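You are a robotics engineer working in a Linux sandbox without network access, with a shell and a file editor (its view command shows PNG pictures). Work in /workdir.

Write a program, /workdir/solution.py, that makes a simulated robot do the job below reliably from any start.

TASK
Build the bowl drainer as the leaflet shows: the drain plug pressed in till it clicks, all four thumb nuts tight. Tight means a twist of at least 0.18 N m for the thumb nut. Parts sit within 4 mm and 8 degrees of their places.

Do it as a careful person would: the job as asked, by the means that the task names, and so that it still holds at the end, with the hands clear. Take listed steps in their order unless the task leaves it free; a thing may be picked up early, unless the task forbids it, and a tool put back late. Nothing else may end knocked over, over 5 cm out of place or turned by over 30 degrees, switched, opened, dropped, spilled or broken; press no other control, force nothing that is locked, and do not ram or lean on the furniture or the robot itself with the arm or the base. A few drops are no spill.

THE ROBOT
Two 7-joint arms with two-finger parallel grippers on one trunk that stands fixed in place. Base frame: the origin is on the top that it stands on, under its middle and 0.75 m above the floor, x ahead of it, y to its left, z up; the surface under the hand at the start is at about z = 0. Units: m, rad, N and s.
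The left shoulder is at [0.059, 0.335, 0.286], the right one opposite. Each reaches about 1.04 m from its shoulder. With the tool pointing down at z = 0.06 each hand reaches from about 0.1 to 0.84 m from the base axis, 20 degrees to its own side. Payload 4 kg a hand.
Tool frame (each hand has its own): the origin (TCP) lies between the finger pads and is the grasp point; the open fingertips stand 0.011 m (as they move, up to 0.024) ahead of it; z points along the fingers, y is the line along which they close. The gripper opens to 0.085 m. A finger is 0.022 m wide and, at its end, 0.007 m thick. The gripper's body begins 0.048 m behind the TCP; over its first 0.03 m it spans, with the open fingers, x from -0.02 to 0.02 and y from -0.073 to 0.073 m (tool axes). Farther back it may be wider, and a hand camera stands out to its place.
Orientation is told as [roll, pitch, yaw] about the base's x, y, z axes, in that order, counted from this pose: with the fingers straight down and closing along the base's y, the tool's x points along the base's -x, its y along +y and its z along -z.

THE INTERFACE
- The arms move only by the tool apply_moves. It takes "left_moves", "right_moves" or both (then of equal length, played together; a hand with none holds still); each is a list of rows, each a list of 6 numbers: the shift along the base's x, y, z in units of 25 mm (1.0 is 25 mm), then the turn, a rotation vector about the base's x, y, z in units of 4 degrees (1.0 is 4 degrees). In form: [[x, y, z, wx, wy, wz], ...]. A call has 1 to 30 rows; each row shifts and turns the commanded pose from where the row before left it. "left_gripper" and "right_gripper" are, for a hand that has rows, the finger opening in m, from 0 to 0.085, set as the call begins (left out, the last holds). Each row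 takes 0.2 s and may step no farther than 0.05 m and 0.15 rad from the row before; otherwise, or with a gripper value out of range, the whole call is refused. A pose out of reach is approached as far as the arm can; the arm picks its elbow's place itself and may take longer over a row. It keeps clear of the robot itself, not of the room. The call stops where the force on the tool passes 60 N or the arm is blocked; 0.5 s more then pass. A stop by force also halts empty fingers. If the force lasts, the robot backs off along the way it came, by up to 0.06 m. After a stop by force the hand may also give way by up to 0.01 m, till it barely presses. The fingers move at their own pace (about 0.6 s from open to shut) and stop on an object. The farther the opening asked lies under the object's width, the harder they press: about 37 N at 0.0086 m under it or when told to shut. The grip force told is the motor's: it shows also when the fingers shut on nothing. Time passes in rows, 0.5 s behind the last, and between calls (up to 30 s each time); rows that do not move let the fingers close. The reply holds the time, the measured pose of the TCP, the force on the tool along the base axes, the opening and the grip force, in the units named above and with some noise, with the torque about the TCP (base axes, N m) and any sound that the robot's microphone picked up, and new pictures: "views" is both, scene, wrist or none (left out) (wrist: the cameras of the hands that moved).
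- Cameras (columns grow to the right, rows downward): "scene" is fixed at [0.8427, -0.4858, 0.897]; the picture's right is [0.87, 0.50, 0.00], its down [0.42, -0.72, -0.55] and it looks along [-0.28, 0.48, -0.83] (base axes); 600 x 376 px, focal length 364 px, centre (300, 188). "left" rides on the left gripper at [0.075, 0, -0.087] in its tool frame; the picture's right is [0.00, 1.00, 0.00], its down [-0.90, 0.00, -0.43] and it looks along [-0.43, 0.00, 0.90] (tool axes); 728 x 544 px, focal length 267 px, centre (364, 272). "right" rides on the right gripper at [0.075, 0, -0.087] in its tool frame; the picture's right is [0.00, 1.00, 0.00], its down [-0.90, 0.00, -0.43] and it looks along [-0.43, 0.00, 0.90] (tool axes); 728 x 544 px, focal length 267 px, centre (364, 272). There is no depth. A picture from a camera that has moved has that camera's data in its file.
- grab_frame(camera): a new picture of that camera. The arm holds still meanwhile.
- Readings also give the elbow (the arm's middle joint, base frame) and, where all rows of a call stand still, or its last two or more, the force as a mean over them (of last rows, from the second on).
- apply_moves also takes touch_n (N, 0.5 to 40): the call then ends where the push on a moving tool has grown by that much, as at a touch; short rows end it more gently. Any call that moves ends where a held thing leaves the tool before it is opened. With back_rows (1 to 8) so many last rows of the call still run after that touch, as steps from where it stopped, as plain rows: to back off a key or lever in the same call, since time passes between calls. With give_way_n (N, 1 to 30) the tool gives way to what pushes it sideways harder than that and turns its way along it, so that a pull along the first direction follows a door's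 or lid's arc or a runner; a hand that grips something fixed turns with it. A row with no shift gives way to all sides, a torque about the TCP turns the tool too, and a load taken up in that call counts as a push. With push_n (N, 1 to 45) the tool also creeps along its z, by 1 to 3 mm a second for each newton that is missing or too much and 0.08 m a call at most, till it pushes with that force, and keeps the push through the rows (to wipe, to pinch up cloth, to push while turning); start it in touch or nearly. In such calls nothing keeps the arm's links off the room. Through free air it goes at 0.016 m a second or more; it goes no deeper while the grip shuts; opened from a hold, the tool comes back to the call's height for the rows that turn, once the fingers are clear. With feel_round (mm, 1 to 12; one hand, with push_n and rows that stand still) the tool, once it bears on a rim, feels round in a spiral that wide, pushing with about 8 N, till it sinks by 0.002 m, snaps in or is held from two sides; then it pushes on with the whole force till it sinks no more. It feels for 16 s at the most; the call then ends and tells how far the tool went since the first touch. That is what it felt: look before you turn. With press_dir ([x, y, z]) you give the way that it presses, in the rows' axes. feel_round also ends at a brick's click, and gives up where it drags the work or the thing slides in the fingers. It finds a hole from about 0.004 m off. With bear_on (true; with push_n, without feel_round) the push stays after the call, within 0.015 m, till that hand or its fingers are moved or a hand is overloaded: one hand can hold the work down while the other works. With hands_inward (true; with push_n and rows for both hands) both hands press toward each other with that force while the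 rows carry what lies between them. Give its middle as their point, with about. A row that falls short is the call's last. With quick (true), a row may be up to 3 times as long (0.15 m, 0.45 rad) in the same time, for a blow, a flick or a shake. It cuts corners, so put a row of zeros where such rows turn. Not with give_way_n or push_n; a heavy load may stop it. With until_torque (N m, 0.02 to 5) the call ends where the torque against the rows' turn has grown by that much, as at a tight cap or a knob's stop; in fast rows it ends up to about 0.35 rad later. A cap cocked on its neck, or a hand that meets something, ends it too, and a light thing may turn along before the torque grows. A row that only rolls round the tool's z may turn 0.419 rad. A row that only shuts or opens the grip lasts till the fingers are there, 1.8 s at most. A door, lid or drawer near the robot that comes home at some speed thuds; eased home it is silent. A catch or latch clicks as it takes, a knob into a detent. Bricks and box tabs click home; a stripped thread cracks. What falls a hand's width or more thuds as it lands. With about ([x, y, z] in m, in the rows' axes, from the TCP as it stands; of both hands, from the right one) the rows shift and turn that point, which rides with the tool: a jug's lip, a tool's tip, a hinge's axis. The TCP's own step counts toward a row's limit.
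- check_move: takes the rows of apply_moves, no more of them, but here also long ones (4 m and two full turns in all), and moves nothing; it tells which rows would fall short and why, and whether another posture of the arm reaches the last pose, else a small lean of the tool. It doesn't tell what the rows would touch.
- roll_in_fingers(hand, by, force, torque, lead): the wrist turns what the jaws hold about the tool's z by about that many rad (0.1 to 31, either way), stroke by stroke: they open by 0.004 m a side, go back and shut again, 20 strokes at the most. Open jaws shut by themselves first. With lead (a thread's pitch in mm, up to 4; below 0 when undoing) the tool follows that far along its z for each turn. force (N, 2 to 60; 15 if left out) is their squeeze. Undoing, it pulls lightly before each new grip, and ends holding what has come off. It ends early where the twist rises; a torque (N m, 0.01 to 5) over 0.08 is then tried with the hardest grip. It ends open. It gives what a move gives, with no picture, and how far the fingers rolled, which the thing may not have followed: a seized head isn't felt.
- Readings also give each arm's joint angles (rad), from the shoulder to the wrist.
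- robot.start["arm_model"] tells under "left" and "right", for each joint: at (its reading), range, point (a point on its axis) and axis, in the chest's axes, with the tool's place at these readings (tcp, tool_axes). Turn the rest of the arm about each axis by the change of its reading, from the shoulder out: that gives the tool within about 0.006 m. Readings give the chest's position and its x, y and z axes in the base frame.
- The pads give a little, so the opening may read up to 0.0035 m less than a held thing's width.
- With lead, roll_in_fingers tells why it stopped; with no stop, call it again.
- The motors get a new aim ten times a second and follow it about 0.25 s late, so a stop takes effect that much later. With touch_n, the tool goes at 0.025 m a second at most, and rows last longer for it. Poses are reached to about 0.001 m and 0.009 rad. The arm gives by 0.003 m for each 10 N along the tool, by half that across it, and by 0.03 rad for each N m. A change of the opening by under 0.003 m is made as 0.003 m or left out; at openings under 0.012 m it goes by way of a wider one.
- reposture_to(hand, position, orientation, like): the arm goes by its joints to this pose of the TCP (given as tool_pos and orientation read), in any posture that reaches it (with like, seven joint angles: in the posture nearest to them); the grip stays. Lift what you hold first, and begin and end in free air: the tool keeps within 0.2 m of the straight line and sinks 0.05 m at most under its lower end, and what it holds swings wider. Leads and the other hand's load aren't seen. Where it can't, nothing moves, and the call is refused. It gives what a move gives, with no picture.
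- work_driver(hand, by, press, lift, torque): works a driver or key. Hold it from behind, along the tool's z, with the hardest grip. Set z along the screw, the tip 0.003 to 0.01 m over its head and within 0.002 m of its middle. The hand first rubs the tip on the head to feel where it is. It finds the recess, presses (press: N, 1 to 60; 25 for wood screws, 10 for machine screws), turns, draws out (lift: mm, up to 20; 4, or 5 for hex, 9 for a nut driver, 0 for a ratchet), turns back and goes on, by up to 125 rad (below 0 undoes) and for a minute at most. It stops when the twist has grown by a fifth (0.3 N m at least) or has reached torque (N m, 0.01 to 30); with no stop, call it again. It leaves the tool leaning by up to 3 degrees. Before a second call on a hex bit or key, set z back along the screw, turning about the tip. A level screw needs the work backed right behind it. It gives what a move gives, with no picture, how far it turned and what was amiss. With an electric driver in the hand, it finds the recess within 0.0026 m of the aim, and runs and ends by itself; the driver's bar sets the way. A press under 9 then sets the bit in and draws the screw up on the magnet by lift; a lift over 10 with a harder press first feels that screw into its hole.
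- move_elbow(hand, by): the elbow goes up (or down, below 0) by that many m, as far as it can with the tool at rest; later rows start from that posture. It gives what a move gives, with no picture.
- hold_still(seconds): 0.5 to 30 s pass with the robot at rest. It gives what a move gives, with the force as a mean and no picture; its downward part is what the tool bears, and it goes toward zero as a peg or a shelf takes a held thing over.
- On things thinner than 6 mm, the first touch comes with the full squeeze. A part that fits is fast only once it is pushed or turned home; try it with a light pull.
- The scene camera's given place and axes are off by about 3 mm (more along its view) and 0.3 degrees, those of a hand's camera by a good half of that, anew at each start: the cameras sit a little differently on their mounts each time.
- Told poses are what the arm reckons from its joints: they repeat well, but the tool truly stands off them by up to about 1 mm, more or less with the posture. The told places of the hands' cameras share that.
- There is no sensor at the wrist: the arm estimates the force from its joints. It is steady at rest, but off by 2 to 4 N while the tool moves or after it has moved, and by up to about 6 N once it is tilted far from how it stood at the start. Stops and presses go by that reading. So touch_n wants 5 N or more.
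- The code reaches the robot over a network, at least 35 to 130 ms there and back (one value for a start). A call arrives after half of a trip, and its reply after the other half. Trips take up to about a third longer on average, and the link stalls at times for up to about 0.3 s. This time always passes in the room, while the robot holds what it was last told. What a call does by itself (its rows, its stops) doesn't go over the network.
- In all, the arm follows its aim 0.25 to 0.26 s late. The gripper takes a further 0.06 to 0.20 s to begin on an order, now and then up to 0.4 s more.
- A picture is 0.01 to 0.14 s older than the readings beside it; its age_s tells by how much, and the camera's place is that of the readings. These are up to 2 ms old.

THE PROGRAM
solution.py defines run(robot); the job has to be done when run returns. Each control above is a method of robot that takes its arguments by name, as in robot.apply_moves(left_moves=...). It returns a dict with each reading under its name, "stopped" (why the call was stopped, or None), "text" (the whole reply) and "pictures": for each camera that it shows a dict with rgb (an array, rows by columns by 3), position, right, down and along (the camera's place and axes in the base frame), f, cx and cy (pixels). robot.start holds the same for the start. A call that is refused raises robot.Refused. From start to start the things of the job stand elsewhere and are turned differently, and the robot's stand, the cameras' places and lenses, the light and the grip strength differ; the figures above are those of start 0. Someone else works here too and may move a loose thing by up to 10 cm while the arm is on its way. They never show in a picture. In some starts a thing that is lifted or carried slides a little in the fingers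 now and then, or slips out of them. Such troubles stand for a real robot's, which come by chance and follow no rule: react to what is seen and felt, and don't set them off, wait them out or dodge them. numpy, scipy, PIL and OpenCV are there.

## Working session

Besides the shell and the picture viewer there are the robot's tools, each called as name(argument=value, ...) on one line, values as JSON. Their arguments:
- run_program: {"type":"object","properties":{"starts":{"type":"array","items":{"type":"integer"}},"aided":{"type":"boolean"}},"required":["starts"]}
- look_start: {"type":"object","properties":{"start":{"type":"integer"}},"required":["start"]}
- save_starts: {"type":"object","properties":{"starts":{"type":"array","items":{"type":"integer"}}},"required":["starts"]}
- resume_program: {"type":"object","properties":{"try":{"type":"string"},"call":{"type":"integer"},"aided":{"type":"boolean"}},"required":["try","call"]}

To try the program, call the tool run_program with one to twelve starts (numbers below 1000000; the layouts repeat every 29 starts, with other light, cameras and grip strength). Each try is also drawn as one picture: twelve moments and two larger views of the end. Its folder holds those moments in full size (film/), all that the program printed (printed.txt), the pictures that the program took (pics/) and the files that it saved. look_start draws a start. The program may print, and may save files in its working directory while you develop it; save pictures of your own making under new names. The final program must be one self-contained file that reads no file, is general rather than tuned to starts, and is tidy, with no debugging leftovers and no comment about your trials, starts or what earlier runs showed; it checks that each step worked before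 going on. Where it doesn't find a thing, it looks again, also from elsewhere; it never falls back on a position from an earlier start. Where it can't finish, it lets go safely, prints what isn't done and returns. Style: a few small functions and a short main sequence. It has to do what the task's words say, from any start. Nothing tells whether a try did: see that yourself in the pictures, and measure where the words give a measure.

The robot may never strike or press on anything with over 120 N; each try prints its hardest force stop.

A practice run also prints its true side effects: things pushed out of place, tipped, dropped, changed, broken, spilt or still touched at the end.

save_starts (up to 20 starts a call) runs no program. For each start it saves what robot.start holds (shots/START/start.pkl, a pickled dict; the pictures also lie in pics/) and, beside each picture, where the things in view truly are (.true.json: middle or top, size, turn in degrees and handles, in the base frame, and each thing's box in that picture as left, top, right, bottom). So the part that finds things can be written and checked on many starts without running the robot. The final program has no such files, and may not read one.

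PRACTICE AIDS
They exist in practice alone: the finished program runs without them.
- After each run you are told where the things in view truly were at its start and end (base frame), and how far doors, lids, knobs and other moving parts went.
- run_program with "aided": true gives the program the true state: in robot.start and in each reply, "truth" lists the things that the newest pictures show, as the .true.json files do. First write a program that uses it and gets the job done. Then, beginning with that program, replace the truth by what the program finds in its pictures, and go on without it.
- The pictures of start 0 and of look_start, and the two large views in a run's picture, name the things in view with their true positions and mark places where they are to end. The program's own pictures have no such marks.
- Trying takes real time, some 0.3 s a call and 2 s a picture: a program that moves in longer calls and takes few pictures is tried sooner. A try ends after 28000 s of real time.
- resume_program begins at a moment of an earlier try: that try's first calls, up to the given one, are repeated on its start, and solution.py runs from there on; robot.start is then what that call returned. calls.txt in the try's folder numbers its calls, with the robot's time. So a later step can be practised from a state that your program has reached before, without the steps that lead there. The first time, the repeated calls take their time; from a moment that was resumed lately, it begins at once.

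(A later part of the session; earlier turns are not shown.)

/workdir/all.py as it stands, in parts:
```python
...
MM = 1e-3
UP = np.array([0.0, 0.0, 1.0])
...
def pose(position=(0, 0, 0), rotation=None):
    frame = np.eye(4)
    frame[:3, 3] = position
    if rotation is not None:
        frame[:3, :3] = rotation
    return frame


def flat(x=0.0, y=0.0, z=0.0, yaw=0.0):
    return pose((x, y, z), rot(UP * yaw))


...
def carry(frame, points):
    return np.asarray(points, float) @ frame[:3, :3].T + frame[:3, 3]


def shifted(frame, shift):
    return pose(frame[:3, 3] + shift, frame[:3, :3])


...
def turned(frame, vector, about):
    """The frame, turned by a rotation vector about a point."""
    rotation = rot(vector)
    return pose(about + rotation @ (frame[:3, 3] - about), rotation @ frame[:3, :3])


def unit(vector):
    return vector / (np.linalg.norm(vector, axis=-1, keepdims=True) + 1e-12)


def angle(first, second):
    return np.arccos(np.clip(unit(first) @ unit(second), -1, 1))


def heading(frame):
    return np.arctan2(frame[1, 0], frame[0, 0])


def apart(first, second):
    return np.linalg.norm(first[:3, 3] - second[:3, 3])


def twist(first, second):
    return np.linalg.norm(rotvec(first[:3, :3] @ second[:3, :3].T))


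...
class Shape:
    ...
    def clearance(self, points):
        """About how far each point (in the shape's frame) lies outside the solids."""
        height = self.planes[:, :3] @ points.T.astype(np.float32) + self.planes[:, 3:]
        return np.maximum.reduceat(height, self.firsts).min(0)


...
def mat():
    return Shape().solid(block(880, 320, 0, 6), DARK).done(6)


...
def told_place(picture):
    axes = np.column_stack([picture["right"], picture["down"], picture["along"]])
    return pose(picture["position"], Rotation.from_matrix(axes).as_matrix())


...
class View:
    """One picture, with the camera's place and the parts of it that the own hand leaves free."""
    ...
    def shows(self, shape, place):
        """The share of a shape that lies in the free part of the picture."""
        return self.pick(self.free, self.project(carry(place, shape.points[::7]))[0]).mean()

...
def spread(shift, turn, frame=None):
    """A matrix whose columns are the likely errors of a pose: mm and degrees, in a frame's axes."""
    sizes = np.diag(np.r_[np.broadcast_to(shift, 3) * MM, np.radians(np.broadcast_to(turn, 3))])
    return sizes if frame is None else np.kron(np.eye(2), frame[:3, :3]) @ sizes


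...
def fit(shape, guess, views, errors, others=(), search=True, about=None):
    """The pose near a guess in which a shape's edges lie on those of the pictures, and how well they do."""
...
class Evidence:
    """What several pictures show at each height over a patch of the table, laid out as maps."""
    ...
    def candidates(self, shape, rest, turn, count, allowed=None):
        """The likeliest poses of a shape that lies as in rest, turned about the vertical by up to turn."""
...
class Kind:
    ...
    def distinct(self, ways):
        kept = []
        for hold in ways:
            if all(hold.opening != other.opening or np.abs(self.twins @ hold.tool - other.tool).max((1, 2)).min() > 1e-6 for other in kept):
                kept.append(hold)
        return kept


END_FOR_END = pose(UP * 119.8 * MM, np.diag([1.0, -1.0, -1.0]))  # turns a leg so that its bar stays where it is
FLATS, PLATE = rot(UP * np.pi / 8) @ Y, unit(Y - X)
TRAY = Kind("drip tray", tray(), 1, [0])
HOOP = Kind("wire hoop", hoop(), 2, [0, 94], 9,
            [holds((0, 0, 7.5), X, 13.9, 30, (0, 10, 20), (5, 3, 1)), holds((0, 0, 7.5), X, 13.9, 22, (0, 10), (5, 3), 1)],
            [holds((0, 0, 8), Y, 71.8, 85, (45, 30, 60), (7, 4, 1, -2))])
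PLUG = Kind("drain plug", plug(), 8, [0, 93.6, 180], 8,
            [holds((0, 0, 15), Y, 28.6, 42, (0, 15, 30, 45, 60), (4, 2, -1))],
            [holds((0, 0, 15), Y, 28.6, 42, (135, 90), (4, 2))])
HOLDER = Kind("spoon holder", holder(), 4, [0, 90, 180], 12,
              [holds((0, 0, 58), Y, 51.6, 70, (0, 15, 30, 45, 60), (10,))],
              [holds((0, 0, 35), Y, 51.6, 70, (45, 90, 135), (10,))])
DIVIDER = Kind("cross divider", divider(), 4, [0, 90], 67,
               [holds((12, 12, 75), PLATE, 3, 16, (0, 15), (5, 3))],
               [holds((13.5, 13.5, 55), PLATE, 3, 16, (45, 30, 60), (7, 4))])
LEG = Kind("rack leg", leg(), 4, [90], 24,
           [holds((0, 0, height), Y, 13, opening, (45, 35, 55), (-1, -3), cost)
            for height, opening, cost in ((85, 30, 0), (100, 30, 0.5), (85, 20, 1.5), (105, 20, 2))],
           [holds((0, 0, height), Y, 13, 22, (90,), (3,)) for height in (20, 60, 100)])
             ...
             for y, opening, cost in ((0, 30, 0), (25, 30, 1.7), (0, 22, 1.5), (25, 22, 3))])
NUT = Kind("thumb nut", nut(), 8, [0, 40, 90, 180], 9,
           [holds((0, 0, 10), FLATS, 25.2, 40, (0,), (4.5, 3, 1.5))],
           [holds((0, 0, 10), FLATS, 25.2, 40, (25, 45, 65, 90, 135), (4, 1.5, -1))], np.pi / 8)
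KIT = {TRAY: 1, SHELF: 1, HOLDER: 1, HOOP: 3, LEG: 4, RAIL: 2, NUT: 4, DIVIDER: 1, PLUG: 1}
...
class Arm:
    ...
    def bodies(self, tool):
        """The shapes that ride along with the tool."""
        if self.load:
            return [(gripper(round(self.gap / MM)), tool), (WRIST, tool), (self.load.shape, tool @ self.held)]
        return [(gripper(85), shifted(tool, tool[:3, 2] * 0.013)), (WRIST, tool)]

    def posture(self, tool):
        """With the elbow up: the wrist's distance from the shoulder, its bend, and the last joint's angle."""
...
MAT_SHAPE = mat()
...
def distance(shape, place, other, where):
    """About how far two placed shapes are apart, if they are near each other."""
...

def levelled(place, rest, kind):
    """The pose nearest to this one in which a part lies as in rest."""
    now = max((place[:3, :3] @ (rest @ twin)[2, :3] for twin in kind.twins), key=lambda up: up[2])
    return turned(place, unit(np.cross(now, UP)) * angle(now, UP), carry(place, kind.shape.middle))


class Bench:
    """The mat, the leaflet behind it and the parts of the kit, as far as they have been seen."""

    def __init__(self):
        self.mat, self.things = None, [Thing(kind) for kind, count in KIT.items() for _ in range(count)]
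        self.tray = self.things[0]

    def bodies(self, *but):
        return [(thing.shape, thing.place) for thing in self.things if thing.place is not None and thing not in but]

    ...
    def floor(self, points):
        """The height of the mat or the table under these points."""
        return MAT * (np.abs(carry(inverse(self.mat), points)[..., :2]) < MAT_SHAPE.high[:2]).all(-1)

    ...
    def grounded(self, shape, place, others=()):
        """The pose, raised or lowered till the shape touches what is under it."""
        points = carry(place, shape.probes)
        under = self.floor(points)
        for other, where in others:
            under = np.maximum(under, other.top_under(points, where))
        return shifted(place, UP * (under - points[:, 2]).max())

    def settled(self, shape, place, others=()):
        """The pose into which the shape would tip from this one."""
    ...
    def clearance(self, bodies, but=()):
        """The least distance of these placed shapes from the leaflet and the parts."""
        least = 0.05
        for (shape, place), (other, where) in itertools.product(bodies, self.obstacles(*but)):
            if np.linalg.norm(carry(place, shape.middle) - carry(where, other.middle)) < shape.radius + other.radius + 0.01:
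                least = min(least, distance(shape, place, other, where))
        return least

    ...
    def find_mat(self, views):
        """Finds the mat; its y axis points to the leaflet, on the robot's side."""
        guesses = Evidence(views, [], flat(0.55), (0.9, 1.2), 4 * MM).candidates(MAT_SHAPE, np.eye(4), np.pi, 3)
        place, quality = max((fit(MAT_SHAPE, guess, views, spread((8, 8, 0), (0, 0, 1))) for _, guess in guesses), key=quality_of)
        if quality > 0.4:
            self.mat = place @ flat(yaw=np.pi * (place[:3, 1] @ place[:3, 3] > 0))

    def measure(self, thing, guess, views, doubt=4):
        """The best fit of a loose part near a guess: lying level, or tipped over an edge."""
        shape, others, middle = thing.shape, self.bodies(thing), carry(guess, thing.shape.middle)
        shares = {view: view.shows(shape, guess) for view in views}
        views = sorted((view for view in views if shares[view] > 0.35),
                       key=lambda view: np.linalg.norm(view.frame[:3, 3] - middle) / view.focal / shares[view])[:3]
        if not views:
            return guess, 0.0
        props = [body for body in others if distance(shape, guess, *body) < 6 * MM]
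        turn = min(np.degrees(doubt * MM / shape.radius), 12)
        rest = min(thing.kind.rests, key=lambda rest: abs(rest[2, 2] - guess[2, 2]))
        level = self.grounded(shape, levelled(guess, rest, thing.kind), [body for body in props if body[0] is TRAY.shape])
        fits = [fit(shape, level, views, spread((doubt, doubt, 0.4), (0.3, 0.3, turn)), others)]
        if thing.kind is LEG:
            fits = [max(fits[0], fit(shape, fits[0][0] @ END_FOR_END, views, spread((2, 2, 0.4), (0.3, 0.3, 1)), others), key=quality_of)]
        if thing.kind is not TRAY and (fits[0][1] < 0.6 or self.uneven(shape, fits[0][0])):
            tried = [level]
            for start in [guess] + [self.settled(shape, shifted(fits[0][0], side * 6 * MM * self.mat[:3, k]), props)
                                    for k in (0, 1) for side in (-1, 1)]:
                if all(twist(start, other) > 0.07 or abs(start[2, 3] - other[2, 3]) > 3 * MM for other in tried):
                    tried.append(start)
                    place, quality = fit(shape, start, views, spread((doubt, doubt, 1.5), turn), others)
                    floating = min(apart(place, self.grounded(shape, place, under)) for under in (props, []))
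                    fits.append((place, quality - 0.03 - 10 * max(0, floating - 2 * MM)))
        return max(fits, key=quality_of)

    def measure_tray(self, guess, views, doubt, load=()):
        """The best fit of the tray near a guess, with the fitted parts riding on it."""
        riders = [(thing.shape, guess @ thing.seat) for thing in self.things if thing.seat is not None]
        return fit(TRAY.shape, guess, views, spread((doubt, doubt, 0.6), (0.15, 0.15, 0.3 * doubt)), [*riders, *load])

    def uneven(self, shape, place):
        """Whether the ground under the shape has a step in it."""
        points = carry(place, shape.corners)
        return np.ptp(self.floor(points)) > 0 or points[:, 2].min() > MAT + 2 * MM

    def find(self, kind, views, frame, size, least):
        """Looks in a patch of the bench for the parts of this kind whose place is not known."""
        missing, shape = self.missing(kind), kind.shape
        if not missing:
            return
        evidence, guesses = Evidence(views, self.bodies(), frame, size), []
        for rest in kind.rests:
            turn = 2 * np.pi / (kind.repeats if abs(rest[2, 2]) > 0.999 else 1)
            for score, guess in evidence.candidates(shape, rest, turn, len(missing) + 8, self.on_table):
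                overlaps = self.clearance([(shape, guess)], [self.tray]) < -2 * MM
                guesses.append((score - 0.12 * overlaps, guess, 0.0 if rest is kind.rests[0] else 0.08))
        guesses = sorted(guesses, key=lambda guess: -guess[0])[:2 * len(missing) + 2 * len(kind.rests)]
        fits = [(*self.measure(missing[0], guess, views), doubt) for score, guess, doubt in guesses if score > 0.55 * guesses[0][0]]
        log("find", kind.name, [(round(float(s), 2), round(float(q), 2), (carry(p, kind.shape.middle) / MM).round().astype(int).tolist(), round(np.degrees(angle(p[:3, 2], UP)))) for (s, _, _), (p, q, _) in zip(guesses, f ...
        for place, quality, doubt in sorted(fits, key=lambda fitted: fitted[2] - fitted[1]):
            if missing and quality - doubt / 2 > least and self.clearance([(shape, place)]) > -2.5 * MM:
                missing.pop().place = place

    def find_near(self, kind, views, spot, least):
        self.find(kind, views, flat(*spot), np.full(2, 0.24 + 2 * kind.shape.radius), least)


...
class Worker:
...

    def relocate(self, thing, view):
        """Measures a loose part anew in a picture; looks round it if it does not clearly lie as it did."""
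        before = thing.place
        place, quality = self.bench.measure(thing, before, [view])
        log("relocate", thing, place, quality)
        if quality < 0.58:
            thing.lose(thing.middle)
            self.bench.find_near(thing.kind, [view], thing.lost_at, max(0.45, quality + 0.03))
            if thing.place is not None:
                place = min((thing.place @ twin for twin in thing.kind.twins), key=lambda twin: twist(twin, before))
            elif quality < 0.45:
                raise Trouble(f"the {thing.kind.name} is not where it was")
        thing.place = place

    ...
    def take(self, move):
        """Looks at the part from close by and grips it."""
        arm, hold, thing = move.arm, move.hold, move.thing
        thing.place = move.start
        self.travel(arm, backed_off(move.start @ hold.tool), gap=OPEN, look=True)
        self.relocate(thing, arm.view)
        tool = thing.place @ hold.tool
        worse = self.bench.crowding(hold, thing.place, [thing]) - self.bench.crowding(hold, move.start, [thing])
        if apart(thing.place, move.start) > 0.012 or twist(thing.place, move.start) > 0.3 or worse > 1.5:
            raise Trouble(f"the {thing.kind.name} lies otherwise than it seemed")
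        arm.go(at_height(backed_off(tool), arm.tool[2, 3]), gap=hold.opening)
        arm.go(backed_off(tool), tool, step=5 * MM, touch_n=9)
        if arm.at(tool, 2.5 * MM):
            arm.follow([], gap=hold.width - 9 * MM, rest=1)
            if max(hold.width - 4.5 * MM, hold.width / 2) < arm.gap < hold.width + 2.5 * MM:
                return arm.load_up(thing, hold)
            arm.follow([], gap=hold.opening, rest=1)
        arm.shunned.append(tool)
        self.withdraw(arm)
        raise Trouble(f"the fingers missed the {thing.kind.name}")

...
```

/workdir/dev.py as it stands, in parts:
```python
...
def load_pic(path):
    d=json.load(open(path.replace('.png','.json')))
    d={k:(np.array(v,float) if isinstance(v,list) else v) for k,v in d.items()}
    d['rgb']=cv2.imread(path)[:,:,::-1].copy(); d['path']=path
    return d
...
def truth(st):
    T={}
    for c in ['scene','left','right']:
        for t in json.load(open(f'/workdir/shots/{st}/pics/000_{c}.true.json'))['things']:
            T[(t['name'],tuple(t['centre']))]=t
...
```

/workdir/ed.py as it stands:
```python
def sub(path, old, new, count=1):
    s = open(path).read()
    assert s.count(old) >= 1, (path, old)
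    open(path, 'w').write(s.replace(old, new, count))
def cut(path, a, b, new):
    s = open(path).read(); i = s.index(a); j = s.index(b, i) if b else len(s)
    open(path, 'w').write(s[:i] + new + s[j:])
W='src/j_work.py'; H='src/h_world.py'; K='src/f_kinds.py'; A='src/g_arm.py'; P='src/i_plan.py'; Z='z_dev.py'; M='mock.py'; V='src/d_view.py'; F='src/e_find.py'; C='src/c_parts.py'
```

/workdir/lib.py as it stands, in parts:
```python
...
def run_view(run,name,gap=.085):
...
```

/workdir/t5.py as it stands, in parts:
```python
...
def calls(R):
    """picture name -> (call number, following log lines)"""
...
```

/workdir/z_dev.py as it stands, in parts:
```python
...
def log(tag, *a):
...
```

```bash
cd /workdir; python3 - <<'EOF'
from ed import *
cut(H, '    def measure(self, thing', '    def measure_tray(', '''    def measure(self, thing, guess, views):
        """The best fit of a loose part near a guess: lying level in some way, or tipped over an edge."""
        kind, shape, others, middle = thing.kind, thing.shape, self.bodies(thing), carry(guess, thing.shape.middle)
        shares = {view: view.shows(shape, guess) for view in views}
        views = sorted((view for view in views if shares[view] > 0.35),
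                       key=lambda view: np.linalg.norm(view.frame[:3, 3] - middle) / view.focal / shares[view])[:3]
        if not views:
            return guess, 0.0
        props = [body for body in others if distance(shape, guess, *body) < 6 * MM]
        turn = min(np.degrees(4 * MM / shape.radius), 12)

        def level_fit(start):
            start = self.grounded(shape, start, [body for body in props if body[0] is TRAY.shape])
            place, quality = fit(shape, start, views, spread((4, 4, 0.4), (0.3, 0.3, turn)), others)
            return place, quality - kind.oddness(place)

        fits = [level_fit(kind.levelled(guess))]
        if fits[0][1] > 0.2:
            fits = [max(fits + [level_fit(start) for start in kind.lookalikes(fits[0][0])], key=quality_of)]
        tried = [fits[0][0]]
        if kind is not TRAY and (props or self.at_edge(shape, tried[0])):
            for start in [guess] + [self.settled(shape, shifted(tried[0], side * 6 * MM * self.mat[:3, k]), props)
                                    for k in (0, 1) for side in (-1, 1)]:
                if all(twist(start, other) > 0.07 or abs(start[2, 3] - other[2, 3]) > 3 * MM for other in tried):
                    tried.append(start)
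                    place, quality = fit(shape, start, views, spread((4, 4, 1.5), turn), others)
                    floating = min(apart(place, self.grounded(shape, place, under)) for under in (props, []))
                    fits.append((place, quality - kind.oddness(place) - 0.03 - 10 * max(0, floating - 2 * MM)))
        return max(fits, key=quality_of)

''')
cut(H, '    def uneven(self', '    def find(self', '''    def at_edge(self, shape, place):
        """Whether the mat's edge runs under the shape or close by it."""
        points = carry(place, shape.corners)
        return np.ptp([self.floor(points + side * 3 * MM * self.mat[:3, k]) for k in (0, 1) for side in (-1, 1)]) > 0

''')
cut(H, 'def levelled(place, rest, kind):', 'class Bench:', '')
cut(H, '    def find(self, kind, views', '    def find_near(', '''    def find(self, kind, views, frame, size, least):
        """Looks in a patch of the bench for the parts of this kind whose place is not known."""
        missing, shape = self.missing(kind), kind.shape
        if not missing:
            return
        evidence, guesses, fits = Evidence(views, self.bodies(), frame, size), [], []
        for rest in kind.rests:
            turn = 2 * np.pi / (kind.repeats if abs(rest[2, 2]) > 0.999 else 1)
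            for score, guess in evidence.candidates(shape, rest, turn, len(missing) + 8, self.on_table):
                guesses.append((score - 0.12 * (self.clearance([(shape, guess)], [self.tray]) < -2 * MM), guess))
        guesses.sort(key=lambda guess: -guess[0])
        for score, guess in guesses:
            known = any(quality > 0.7 and np.linalg.norm(carry(guess, shape.middle) - carry(place, shape.middle)) < 0.012 for place, quality in fits)
            if not known and score > 0.55 * guesses[0][0] and len(fits) < 2 * len(missing) + 2 * len(kind.rests):
                fits.append(self.measure(missing[0], guess, views))
        log("find", kind.name, [(round(float(q), 2), (carry(p, kind.shape.middle) / MM).round().astype(int).tolist(), round(np.degrees(angle(p[:3, 2], UP)))) for (p, q) in fits if q > 0.3])
        for place, quality in sorted(fits, key=quality_of, reverse=True):
            if missing and quality > least and self.clearance([(shape, place)]) > -2.5 * MM:
                missing.pop().place = place

''')
sub(K, '''        return kept

''', '''        return kept

    def levelled(self, place):
        """The nearest pose in which the part lies on level ground."""
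        rest = min(self.rests, key=lambda rest: abs(rest[2, 2] - place[2, 2]))
        now = max((place[:3, :3] @ (rest @ twin)[2, :3] for twin in self.twins), key=lambda up: up[2])
        return turned(place, unit(np.cross(now, UP)) * angle(now, UP), carry(place, self.shape.middle))

    def lookalikes(self, place):
        """Other ways of lying on the same spot that look much like this one."""
        if self is LEG:
            return [place @ pose(UP * 119.8 * MM, np.diag([1.0, -1.0, -1.0]))]
        x, y, _ = carry(place, self.shape.middle)
        return [flat(x, y, 0, yaw) @ rest for rest in self.rests if self in (PLUG, NUT) for yaw in
                ([heading(place)] if abs(rest[2, 2]) > 0.999 else np.arange(8) * np.pi / 4)]

    def oddness(self, place):
        """How much better a fit has to be where the part lies on its side or on its head."""
        return 0.0 if self is LEG or place[2, 2] > 0.5 else 0.02 if place[2, 2] > -0.5 else 0.08

''')
cut(K, 'END_FOR_END = ', 'FLATS, PLATE', '')
sub(K, '[0, 40, 90, 180], 9', '[0, 90, 180], 9')
sub(W, "or twist(thing.place, move.start) > 0.3 or worse > 1.5:", "or twist(thing.place, move.start) > 0.3 or worse > 1.5 or arm.posture(tool)[0] > 0.725:")
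EOF
cat t5.py | head -40; cat t4.py | head -30; ls runs/006_start17/pics | grep png | head -40
```

```text
from lib import *
import re
def calls(R):
    """picture name -> (call number, following log lines)"""
    L=open(f'runs/{R}/printed.txt').read().split('\n');pics=sorted(f[:-4] for f in os.listdir(f'runs/{R}/pics') if f.endswith('.png') and not f.startswith('000'))
    out=[];k=0
    for i,l in enumerate(L):
        if l.startswith('#') and "'views'" in l:
            rest=[]
            for m in L[i+1:]:
                if m.startswith('#'): break
                rest.append(m.strip())
            out.append((pics[k],int(l.split()[0][1:]),rest));k+=1
    assert k==len(pics),(k,len(pics))
    return out
def tune(make,D,V,steps,errs,rounds=2):
    def score(sh):
        s=0
        for it in V:
            P,q=fit(sh,it[1],[it[0]],errs(it),search=False);e=it[0].edges(sh,P,(),5000);o,t=e.match(.8);s+=(t*e.weight).sum()/e.weight.sum()
        return s/len(V)
    for r in range(rounds):
        for k,st in steps.items():
            c=[(score(make(dict(D,**{k:D[k]+d*st/(1+r)}))),d*st/(1+r)) for d in(-2,-1,0,1,2)]
            D[k]=round(D[k]+max(c)[1],2);print(k,D[k],[round(a*1000) for a,_ in c])
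    return D
if __name__=='__main__':
  for R in('006_start0','006_start17'):
    for p,n,rest in calls(R): print(R[9:],p,n,' / '.join(re.sub(r' d\[.*','',r)[:32] for r in rest if not r.startswith(('tray','plan','found')))[:110])
from t5 import *
np.set_printoptions(precision=1,suppress=True,linewidth=200)
A,B='006_start0','006_start17'
def joined(parts):
    s=Shape()
    for sh,T in parts:
        R=T[:3,:3]
        s.solids+=[(np.c_[p[:,:3]@R.T,p[:,3]-p[:,:3]@R.T@T[:3,3]],carry(T,c),col) for p,c,col in sh.solids]
        s.edges+=[(carry(T,a),carry(T,b),R@l,R@r,col) for a,b,l,r,col in sh.edges]
    return s.done()
parts=[(k.shape,s) for k,ss in LEAFLET_STEPS for s in ss]
t17=[t for t in truth(17) if t['name']=='drip tray'][0];T17=flat(*t17['centre'][:2],.006,np.radians(t17['yaw']));T0=flat(.466,-.007,.006,np.radians(89))
C={(c[0],c[1]):c for c in pickle.load(open('loads.pkl','rb'))}
for R,n,k,upto in [(A,'195_right',SHELF,10),(B,'164_right',SHELF,10),(A,'208_left',RAIL,11),(B,'176_right',RAIL,11),(A,'239_left',NUT,13),(A,'275_left',NUT,13),(B,'200_right',NUT,13),(B,'225_right',NUT,13)]:
    v=run_view(R,n,k.holds[0].width);T=T0 if R==A else T17;load=(k.shape,C[R,n][4])
    for it in range(2): T,q=fit(TRAY.shape,T,[v],spread((4,4,.6) if it==0 else (2,2,.6),(.15,.15,1)),[(s,T@p) for s,p in parts[:upto]]+[load])
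    up=joined(parts[6:upto]);t=time.time() if 0 else 0
    U,qu=fit(up,T,[v],spread((1.2,1.2,.7),(.1,.1,.3)),[(TRAY.shape,T)]+[(s,T@p) for s,p in parts[:6]]+[load])
    L=inverse(T)@load[1];seat=min((s for kk,ss in LEAFLET_STEPS if kk is k for s in ss),key=lambda s:np.linalg.norm((s-L)[:2,3]))
    print(n,k.name,'tray q%.2f upper q%.2f'%(q,qu),'upper-tray at seat',(U@seat-T@seat)[:3,3]/MM,np.degrees(heading(U)-heading(T)).round(2),' load-seat',(load[1]-T@seat)[:3,3]/MM)
for R,ns,st in((A,['006_right','007_right','009_right','010_right','012_right','017_left','018_left','020_left','021_left','204_left','215_left'],0),):
    V=[run_view(R,n) for n in ns];b=Bench();t=[t for t in truth(st) if t['name']=='drip tray'][0];b.mat=flat(*t['centre'][:2],0,np.radians(t['yaw']))@flat(0,-.06)
    for t in truth(st):
        if t['name'] in('side rail','rack leg'):
            for k in(LEG,RAIL):
                th=b.missing(k)[0];yaw=np.radians(t['yaw'])+(0 if (k is LEG)==(t['name']=='rack leg') else np.pi/2)
                print(t['name'],'as',k.name,[round(b.measure(th,flat(*t['centre'][:2],0,yaw+a)@flat(d if k is LEG else 0,d if k is RAIL else 0)@k.rests[0],V[:9])[1],2) for a in(0,np.pi) for d in(-.017,-.005,.005,.017)])
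000_left.png
000_right.png
000_scene.png
004_right.png
006_right.png
007_right.png
009_right.png
010_right.png
012_right.png
013_right.png
015_right.png
016_right.png
022_right.png
029_right.png
030_right.png
036_right.png
044_right.png
045_right.png
050_right.png
056_right.png
058_right.png
059_right.png
064_right.png
070_right.png
072_right.png
077_right.png
078_right.png
085_right.png
090_left.png
095_left.png
101_left.png
106_right.png
111_right.png
118_right.png
119_right.png
125_right.png
130_right.png
133_right.png
138_right.png
144_right.png
```

```bash
cd /workdir; python3 - <<'EOF'
from ed import *
sub(K, '[0, 90, 180], 9', '[0, 40, 90, 180], 9')
sub(K, '''        return [flat(x, y, 0, yaw) @ rest for rest in self.rests if self in (PLUG, NUT) for yaw in
                ([heading(place)] if abs(rest[2, 2]) > 0.999 else np.arange(8) * np.pi / 4)]''', '''        ways = [(0, 0), (-1, 0)] + [(-2, yaw) for yaw in np.arange(8) * np.pi / 4]
        return [flat(x, y, 0, yaw) @ self.rests[k] for k, yaw in ways] if self in (PLUG, NUT) else []''')
sub(H, '''        if fits[0][1] > 0.2:
            fits = [max(fits + [level_fit(start) for start in kind.lookalikes(fits[0][0])], key=quality_of)]
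        tried = [fits[0][0]]
''', '''        tried = [fits[0][0]]
        if fits[0][1] > 0.2:
            fits += [level_fit(start) for start in kind.lookalikes(fits[0][0])]
''')
EOF
cat > t8.py <<'EOF'
from t5 import *
import time
np.set_printoptions(precision=1,suppress=True,linewidth=200)
SUR={0:['006_right','007_right','009_right','010_right','012_right','017_left','018_left','020_left','021_left'][1:],17:['004_right','006_right','007_right','009_right','010_right','012_right','013_right','015_right']}
st=int(sys.argv[1]);R=f'006_start{st}'
V=[run_view(R,n) for n in ('000_left','000_right')];p=load_pic(f'runs/{R}/pics/000_scene.png');far=[View(p,told_place(p))]+V
near=[run_view(R,n) for n in SUR[st]];b=Bench();b.find_mat(far);b.mat=fit(MAT_SHAPE,b.mat,near,spread((3,3,0),(0,0,.4)))[0]
t=time.time()
for least,kind in itertools.product((.63,.5),KIT): b.find(kind,far+near,b.mat,(1.1,.56),least)
print('time',time.time()-t);tr=truth(st)
for th in b.things:
    c=[t for t in tr if t['name']==th.kind.name]
    if th.place is None: print(th.kind.name,None);continue
    t=min(c,key=lambda t:np.linalg.norm(th.middle-t['centre']));print(th.kind.name,(th.middle-t['centre'])/MM,round(np.degrees(angle(th.place[:3,2],UP))),t['tilt'])
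for p,n,rest in calls(R):
    for r in rest:
        if r.startswith('relocate'):
            k=[k for k in KIT if k.name in r][0];v=run_view(R,p)
            if k not in (PLUG,NUT): continue
            for th in [t for t in b.things if t.kind is k and t.place is not None and v.shows(t.shape,t.place)>.9 and np.linalg.norm(v.frame[:3,3]-t.middle)<.25]:
                t=time.time();P,q=b.measure(th,th.place,[v]);alt=[(round(np.degrees(angle(s[:3,2],UP))),round(fit(k.shape,b.grounded(k.shape,s),[v],spread((4,4,.4),(.3,.3,12)))[1],2)) for s in k.lookalikes(P)]
                print(p,k.name,'q%.2f'%q,(carry(P,k.shape.middle)-th.middle)/MM,round(np.degrees(angle(P[:3,2],UP))),'%.1fs'%(time.time()-t),[(a,float(c)) for a,c in alt])
EOF
(python3 t8.py 0 > v/a0.txt 2>&1 & python3 t8.py 17 > v/a17.txt 2>&1; wait); cat v/a0.txt v/a17.txt | cut -c1-300
```

```text
find drip tray [(0.7, [463, 0, 21], 0), (0.53, [463, -70, 21], 0)]
find wire shelf [(0.77, [453, -309, 13], 0), (0.59, [452, -288, 13], 0), (0.66, [454, -332, 13], 0), (0.55, [452, -266, 14], 0)]
find spoon holder [(0.78, [526, 230, 41], 0)]
find wire hoop [(0.67, [416, 255, 41], 0), (0.73, [416, 205, 41], 0), (0.69, [416, 305, 41], 0)]
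find rack leg [(0.78, [595, -127, 13], 90), (0.72, [643, -127, 13], 90), (0.72, [643, -127, 13], 90), (0.78, [595, -127, 13], 90), (0.44, [594, 75, 13], 90), (0.72, [622, -332, 12], 90), (0.48, [593, 65, 13], 90), (0.75, [572, -332, 13], 90), (0.45, [593, 53, 13], 90), (0.49, [593, 66, 13], 90)]
find side rail [(0.59, [594, 70, 13], 90), (0.77, [593, 70, 13], 0), (0.32, [593, 41, 14], 90), (0.35, [594, 96, 13], 90), (0.81, [677, 309, 12], 0), (0.48, [677, 297, 13], 90)]
find thumb nut [(0.76, [580, 350, 14], 0), (0.7, [470, 384, 14], 0), (0.74, [603, 214, 14], 0), (0.67, [662, 99, 15], 0), (0.67, [662, 99, 15], 0), (0.51, [471, 384, 14], 0), (0.68, [662, 99, 15], 0), (0.65, [471, 384, 14], 0), (0.67, [662, 99, 15], 0), (0.56, [470, 384, 14], 0)]
find cross divider [(0.72, [512, 298, 48], 0)]
find drain plug [(0.79, [532, 378, 16], 0), (0.34, [413, -411, 21], 94)]
time 49.06143522262573
drip tray [0.6 0.3 0.2] 0 0
wire shelf [0.9 0.5 0.7] 0 0
spoon holder [-1.3 -0.1  0. ] 0 0
wire hoop [-0.7 -0.1  0.6] 0 0
wire hoop [-0.9 -0.3  0.9] 0 0
wire hoop [-0.5  0.2  0.6] 0 0
rack leg [0.6 0.8 0. ] 90 90
rack leg [ 0.2  0.8 -0.5] 90 90
rack leg [0.4 1.  0. ] 90 90
rack leg [0.6 0.9 0.1] 90 90
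side rail [-0.7  0.4  0.4] 0 0
side rail [-1.1 -0.3 -0.7] 0 0
thumb nut [-0.8  0.3  0.7] 0 0
thumb nut [-110.5   34.     0.2] 0 0
thumb nut [-59.8 114.8  -0.3] 0 0
thumb nut [-1.2 -0.3  0. ] 0 0
cross divider [-1.2 -0.1  0.1] 0 0
drain plug [-0.8 -0.1 -1.1] 0 0
060_left drain plug q0.65 [ 0.4 -0.1  0.5] 0 0.7s [(0, 0.66), (180, 0.31), (94, 0.3), (94, 0.27), (94, 0.24), (94, 0.14), (94, 0.31), (94, 0.35), (94, 0.17), (94, 0.18)]
234_left thumb nut q0.59 [-0.3 -0.1 -0.8] 0 0.8s [(0, 0.58), (180, 0.2), (90, 0.29), (90, 0.28), (90, 0.48), (90, 0.32), (90, 0.23), (90, 0.24), (90, 0.3), (90, 0.28)]
234_left thumb nut q0.83 [ 0.1 -0.3  0.2] 0 0.7s [(0, 0.83), (180, 0.38), (90, 0.47), (90, 0.37), (90, 0.28), (90, 0.28), (90, 0.44), (90, 0.27), (90, 0.37), (90, 0.36)]
249_left thumb nut q0.76 [-0.2 -0.7 -0.7] 0 0.8s [(0, 0.76), (180, 0.34), (90, 0.44), (90, 0.36), (90, 0.33), (90, 0.34), (90, 0.4), (90, 0.25), (90, 0.3), (90, 0.36)]
254_left thumb nut q0.83 [ 0.7 -0.6 -0.3] 0 0.8s [(0, 0.56), (180, 0.44), (90, 0.29), (90, 0.4), (90, 0.29), (90, 0.36), (90, 0.25), (90, 0.31), (90, 0.37), (90, 0.37)]
254_left thumb nut q0.01 [2.6 1.1 0.2] 0 0.4s [(0, 0.01), (180, 0.01), (90, 0.0), (90, 0.0), (90, 0.0), (90, 0.0), (90, 0.0), (90, 0.0), (90, 0.0), (90, 0.0)]
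254_left thumb nut q0.79 [ 0.5  0.  -0. ] 0 0.7s [(0, 0.79), (180, 0.36), (90, 0.47), (90, 0.4), (90, 0.35), (90, 0.26), (90, 0.43), (90, 0.28), (90, 0.32), (90, 0.36)]
270_left thumb nut q0.86 [ 1.2 -0.5 -0.3] 0 0.6s [(0, 0.61), (180, 0.47), (90, 0.3), (90, 0.4), (90, 0.31), (90, 0.37), (90, 0.35), (90, 0.32), (90, 0.27), (90, 0.39)]
270_left thumb nut q0.00 [ 1.8 -0.6  0.3] 0 0.3s [(0, 0.0), (180, 0.01), (90, 0.0), (90, 0.0), (90, 0.0), (90, 0.01), (90, 0.0), (90, 0.0), (90, 0.0), (90, 0.0)]
270_left thumb nut q0.00 [ 0.5 -0.1 -0. ] 0 0.3s [(0, 0.0), (180, 0.0), (90, 0.0), (90, 0.0), (90, 0.0), (90, 0.0), (90, 0.0), (90, 0.0), (90, 0.0), (90, 0.0)]
271_left thumb nut q0.82 [ 1.  -0.1 -0.3] 0 0.6s [(0, 0.81), (180, 0.27), (90, 0.42), (90, 0.35), (90, 0.36), (90, 0.29), (90, 0.42), (90, 0.27), (90, 0.26), (90, 0.37)]
271_left thumb nut q0.00 [ 1.  -0.9 -0. ] 0 0.3s [(0, 0.0), (180, 0.0), (90, 0.0), (90, 0.0), (90, 0.0), (90, 0.01), (90, 0.0), (90, 0.0), (90, 0.0), (90, 0.0)]
284_left thumb nut q0.00 [ 0.9 -0.6 -0.2] 0 0.4s [(0, 0.0), (180, 0.0), (90, 0.0), (90, 0.0), (90, 0.0), (90, 0.0), (90, 0.0), (90, 0.0), (90, 0.0), (90, 0.0)]
294_left thumb nut q0.85 [-1.2 -0.6 -0.7] 0 0.8s [(0, 0.85), (180, 0.37), (90, 0.47), (90, 0.37), (90, 0.29), (90, 0.35), (90, 0.43), (90, 0.25), (90, 0.34), (90, 0.35)]
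find drip tray [(0.75, [540, -168, 21], 0), (0.44, [590, -218, 21], 0)]
find wire shelf [(0.81, [753, -395, 13], 0), (0.66, [737, -380, 13], 0), (0.68, [769, -410, 14], 0), (0.61, [721, -364, 14], 0)]
find spoon holder [(0.85, [435, 45, 41], 0)]
find wire hoop [(0.71, [363, -55, 40], 0), (0.65, [327, -21, 40], 1), (0.63, [292, 15, 39], 0)]
find rack leg [(0.57, [758, -131, 12], 90), (0.57, [758, -131, 12], 90), (0.63, [888, -291, 13], 90), (0.85, [853, -326, 12], 90), (0.75, [724, -165, 12], 90), (0.63, [888, -291, 13], 90), (0.55, [724, -165, 12], 90), (0.51, [580, -22, 13], 90), (0.53, [586, -29, 13], 90), (0.67, [853, -326, 13], 90
find side rail [(0.61, [583, -26, 13], 90), (0.53, [578, 45, 12], 90), (0.78, [584, -26, 13], 0), (0.35, [779, -152, 13], 90), (0.4, [761, -134, 13], 90), (0.85, [578, 45, 12], 0), (0.36, [761, -135, 13], 0)]
find thumb nut [(0.74, [453, 126, 14], 0), (0.73, [329, 158, 14], 0), (0.46, [375, 267, 14], 0), (0.46, [375, 267, 14], 0), (0.38, [536, 155, 17], 90), (0.46, [375, 267, 14], 0), (0.4, [534, 159, 10], 0), (0.51, [534, 159, 9], 33), (0.67, [534, 158, 12], 39), (0.44, [535, 160, 10], 12)]
find cross divider [(0.67, [430, 212, 47], 0), (0.31, [436, -138, 77], 0)]
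find drain plug [(0.58, [256, 212, 14], 93), (0.57, [256, 212, 14], 93), (0.57, [256, 212, 14], 93)]
find rack leg [(0.57, [758, -131, 12], 90), (0.57, [758, -131, 12], 90), (0.35, [428, -169, 28], 90)]
find thumb nut [(0.68, [375, 267, 14], 0), (0.68, [375, 267, 14], 0), (0.68, [375, 267, 14], 0), (0.68, [375, 267, 14], 0)]
find drain plug [(0.58, [256, 212, 14], 93), (0.57, [256, 212, 14], 93), (0.57, [256, 212, 14], 93)]
time 63.11337971687317
drip tray [ 1.1 -0.5 -0.1] 0 0
wire shelf [1.7 0.3 1.5] 0 0
spoon holder [ 1.1  0.2 -0.1] 0 0
wire hoop [ 0.9 -0.7 -0.7] 0 0
wire hoop [ 0.3 -0.6 -0.3] 1 0
wire hoop [ 0.8 -0.5 -0.4] 0 0
rack leg [ 1.   0.6 -0.5] 90 90
rack leg [ 1.2  0.4 -0.5] 90 90
rack leg [ 0.8 -0.3 -0.5] 90 90
rack leg [ 1.  -0.  -0.7] 90 90
side rail [ 0.6 -0.8 -0.5] 0 0
side rail [ 1.3  0.2 -0.8] 0 0
thumb nut [ 46.1 108.8   0.1] 0 0
thumb nut [0.7 0.2 0.6] 39 36
thumb nut [ 0.3 -0.3 -0.3] 0 0
thumb nut [-80.3 -31.6   3. ] 0 36
cross divider [ 0.5  0.6 -0.6] 0 0
drain plug [-3.7  5.2 -0.1] 93 94
058_right drain plug q0.74 [ 4.1 -4.7  0.5] 94 0.5s [(0, 0.42), (180, 0.33), (94, 0.29), (94, 0.38), (94, 0.3), (94, 0.76), (94, 0.29), (94, 0.2), (94, 0.31), (94, 0.27)]
059_right drain plug q0.63 [ 4.5 -4.3  0.4] 94 0.5s [(0, 0.43), (180, 0.38), (94, 0.37), (94, 0.38), (94, 0.38), (94, 0.65), (94, 0.31), (94, 0.31), (94, 0.24), (94, 0.31)]
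196_right thumb nut q0.82 [0.9 0.5 0.2] 0 0.5s [(0, 0.82), (180, 0.38), (90, 0.37), (90, 0.44), (90, 0.36), (90, 0.37), (90, 0.27), (90, 0.41), (90, 0.26), (90, 0.27)]
196_right thumb nut q0.68 [ 0.4  0.5 -0.2] 0 0.5s [(0, 0.34), (180, 0.29), (90, 0.31), (90, 0.3), (90, 0.33), (90, 0.37), (90, 0.31), (90, 0.23), (90, 0.32), (90, 0.24)]
208_right thumb nut q0.01 [-1.5  0.9  0.3] 0 0.2s [(0, 0.01), (180, 0.0), (90, 0.01), (90, 0.0), (90, 0.01), (90, 0.0), (90, 0.01), (90, 0.01), (90, 0.01), (90, 0.01)]
208_right thumb nut q0.67 [-0.2  0.3 -0.1] 0 0.6s [(0, 0.63), (180, 0.31), (90, 0.3), (90, 0.3), (90, 0.32), (90, 0.35), (90, 0.32), (90, 0.16), (90, 0.31), (90, 0.26)]
209_right thumb nut q0.64 [ 0.1  1.2 -0.4] 37 0.6s [(0, 0.32), (180, 0.25), (90, 0.29), (90, 0.35), (90, 0.27), (90, 0.35), (90, 0.3), (90, 0.24), (90, 0.23), (90, 0.24)]
209_right thumb nut q0.00 [1.2 2.5 0.3] 0 0.2s [(0, 0.01), (180, 0.01), (90, 0.01), (90, 0.01), (90, 0.0), (90, 0.0), (90, 0.01), (90, 0.0), (90, 0.0), (90, 0.0)]
209_right thumb nut q0.80 [-0.1  0.6 -0. ] 0 0.5s [(0, 0.8), (180, 0.27), (90, 0.38), (90, 0.31), (90, 0.45), (90, 0.34), (90, 0.26), (90, 0.28), (90, 0.3), (90, 0.3)]
221_right thumb nut q0.84 [ 0.  -0.2 -0.1] 0 0.5s [(0, 0.78), (180, 0.42), (90, 0.42), (90, 0.49), (90, 0.35), (90, 0.35), (90, 0.31), (90, 0.44), (90, 0.31), (90, 0.35)]
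221_right thumb nut q0.01 [-2.4 -0.2  0.3] 0 0.2s [(0, 0.01), (180, 0.02), (90, 0.01), (90, 0.01), (90, 0.01), (90, 0.0), (90, 0.02), (90, 0.01), (90, 0.01), (90, 0.01)]
221_right thumb nut q0.00 [ 0.  0. -0.] 0 0.2s [(0, 0.01), (180, 0.0), (90, 0.0), (90, 0.0), (90, 0.01), (90, 0.01), (90, 0.0), (90, 0.0), (90, 0.01), (90, 0.0)]
235_left thumb nut q0.72 [-1.2 -0.6  0.1] 38 0.6s [(0, 0.44), (180, 0.33), (90, 0.18), (90, 0.45), (90, 0.37), (90, 0.27), (90, 0.28), (90, 0.52), (90, 0.36), (90, 0.4)]
235_left thumb nut q0.01 [-2.5 -0.7  0. ] 0 0.2s [(0, 0.01), (180, 0.01), (90, 0.01), (90, 0.01), (90, 0.01), (90, 0.01), (90, 0.01), (90, 0.01), (90, 0.01), (90, 0.01)]
```

```bash
cd /workdir && ls && wc -l src/*.py z_dev.py mock.py && cat build.sh runall.sh sum.sh clean.sh
```

```text
all.py
build.sh
cal.py
clean.sh
dev.py
dims.pkl
dims.py
dims0.pkl
ed.py
lib.py
loads.pkl
mock.py
mont.py
pics
runall.sh
runs
shots
solution.py
src
src_006
start0
sum.sh
t1.py
t2.py
t3.py
t4.py
t5.py
t6.py
t7.py
t8.py
v
z_dev.py
   78 src/a_geom.py
  123 src/b_shape.py
  107 src/c_parts.py
  192 src/d_view.py
   84 src/e_find.py
   95 src/f_kinds.py
  164 src/g_arm.py
  214 src/h_world.py
   62 src/i_plan.py
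  329 src/j_work.py
   79 z_dev.py
  188 mock.py
 1715 total
cd /workdir; cat src/[a-z]_*.py z_dev.py $1 > solution.py; python3 -c "import solution"
# usage: runall.sh tag starts...
tag=$1; shift
printf '%s\n' "$@" | xargs -P ${J:-2} -I{} sh -c "python3 mock.py {} > v/${tag}{}.txt 2>&1"
grep -hE "plan|Once more|Stopped|HIT|RESULT|END|short|Error|Trace|found.*None|\*\*" "$@" | cut -c1-250
sed -E "s/(left|right) joints allow a turn about the tool's z of: \[[^]]*\]( \| )?//; s/; the commanded pose now lies on the row's line, as far along as the tool got//g; s/\| stopped in row.*//; s/the force on the tool changed by as much as was asked/TOUCH/; s/stopped in row [0-9]+ \((left|right) hand\): the force on the tool changed by as much as was asked//; s/hardest press of base, trunk or arm so far/HARD/; s/_moves//; s/'//g; s/, views: wrist/ V/; s/(left|right)_gripper/g/; s/stops so far/st/; s/apply //" "$@" | grep -vE '^#[0-9]+ t[0-9.]+ \[[^]]*\] \{(left|right): [0-9]+(, g: [0-9.]+)?( V)?\} *(HARD: [0-9]+ N \| st: [0-9]+)? *$' | awk '/^   load/{if(l){l=0;next} l=1} {print}'
```

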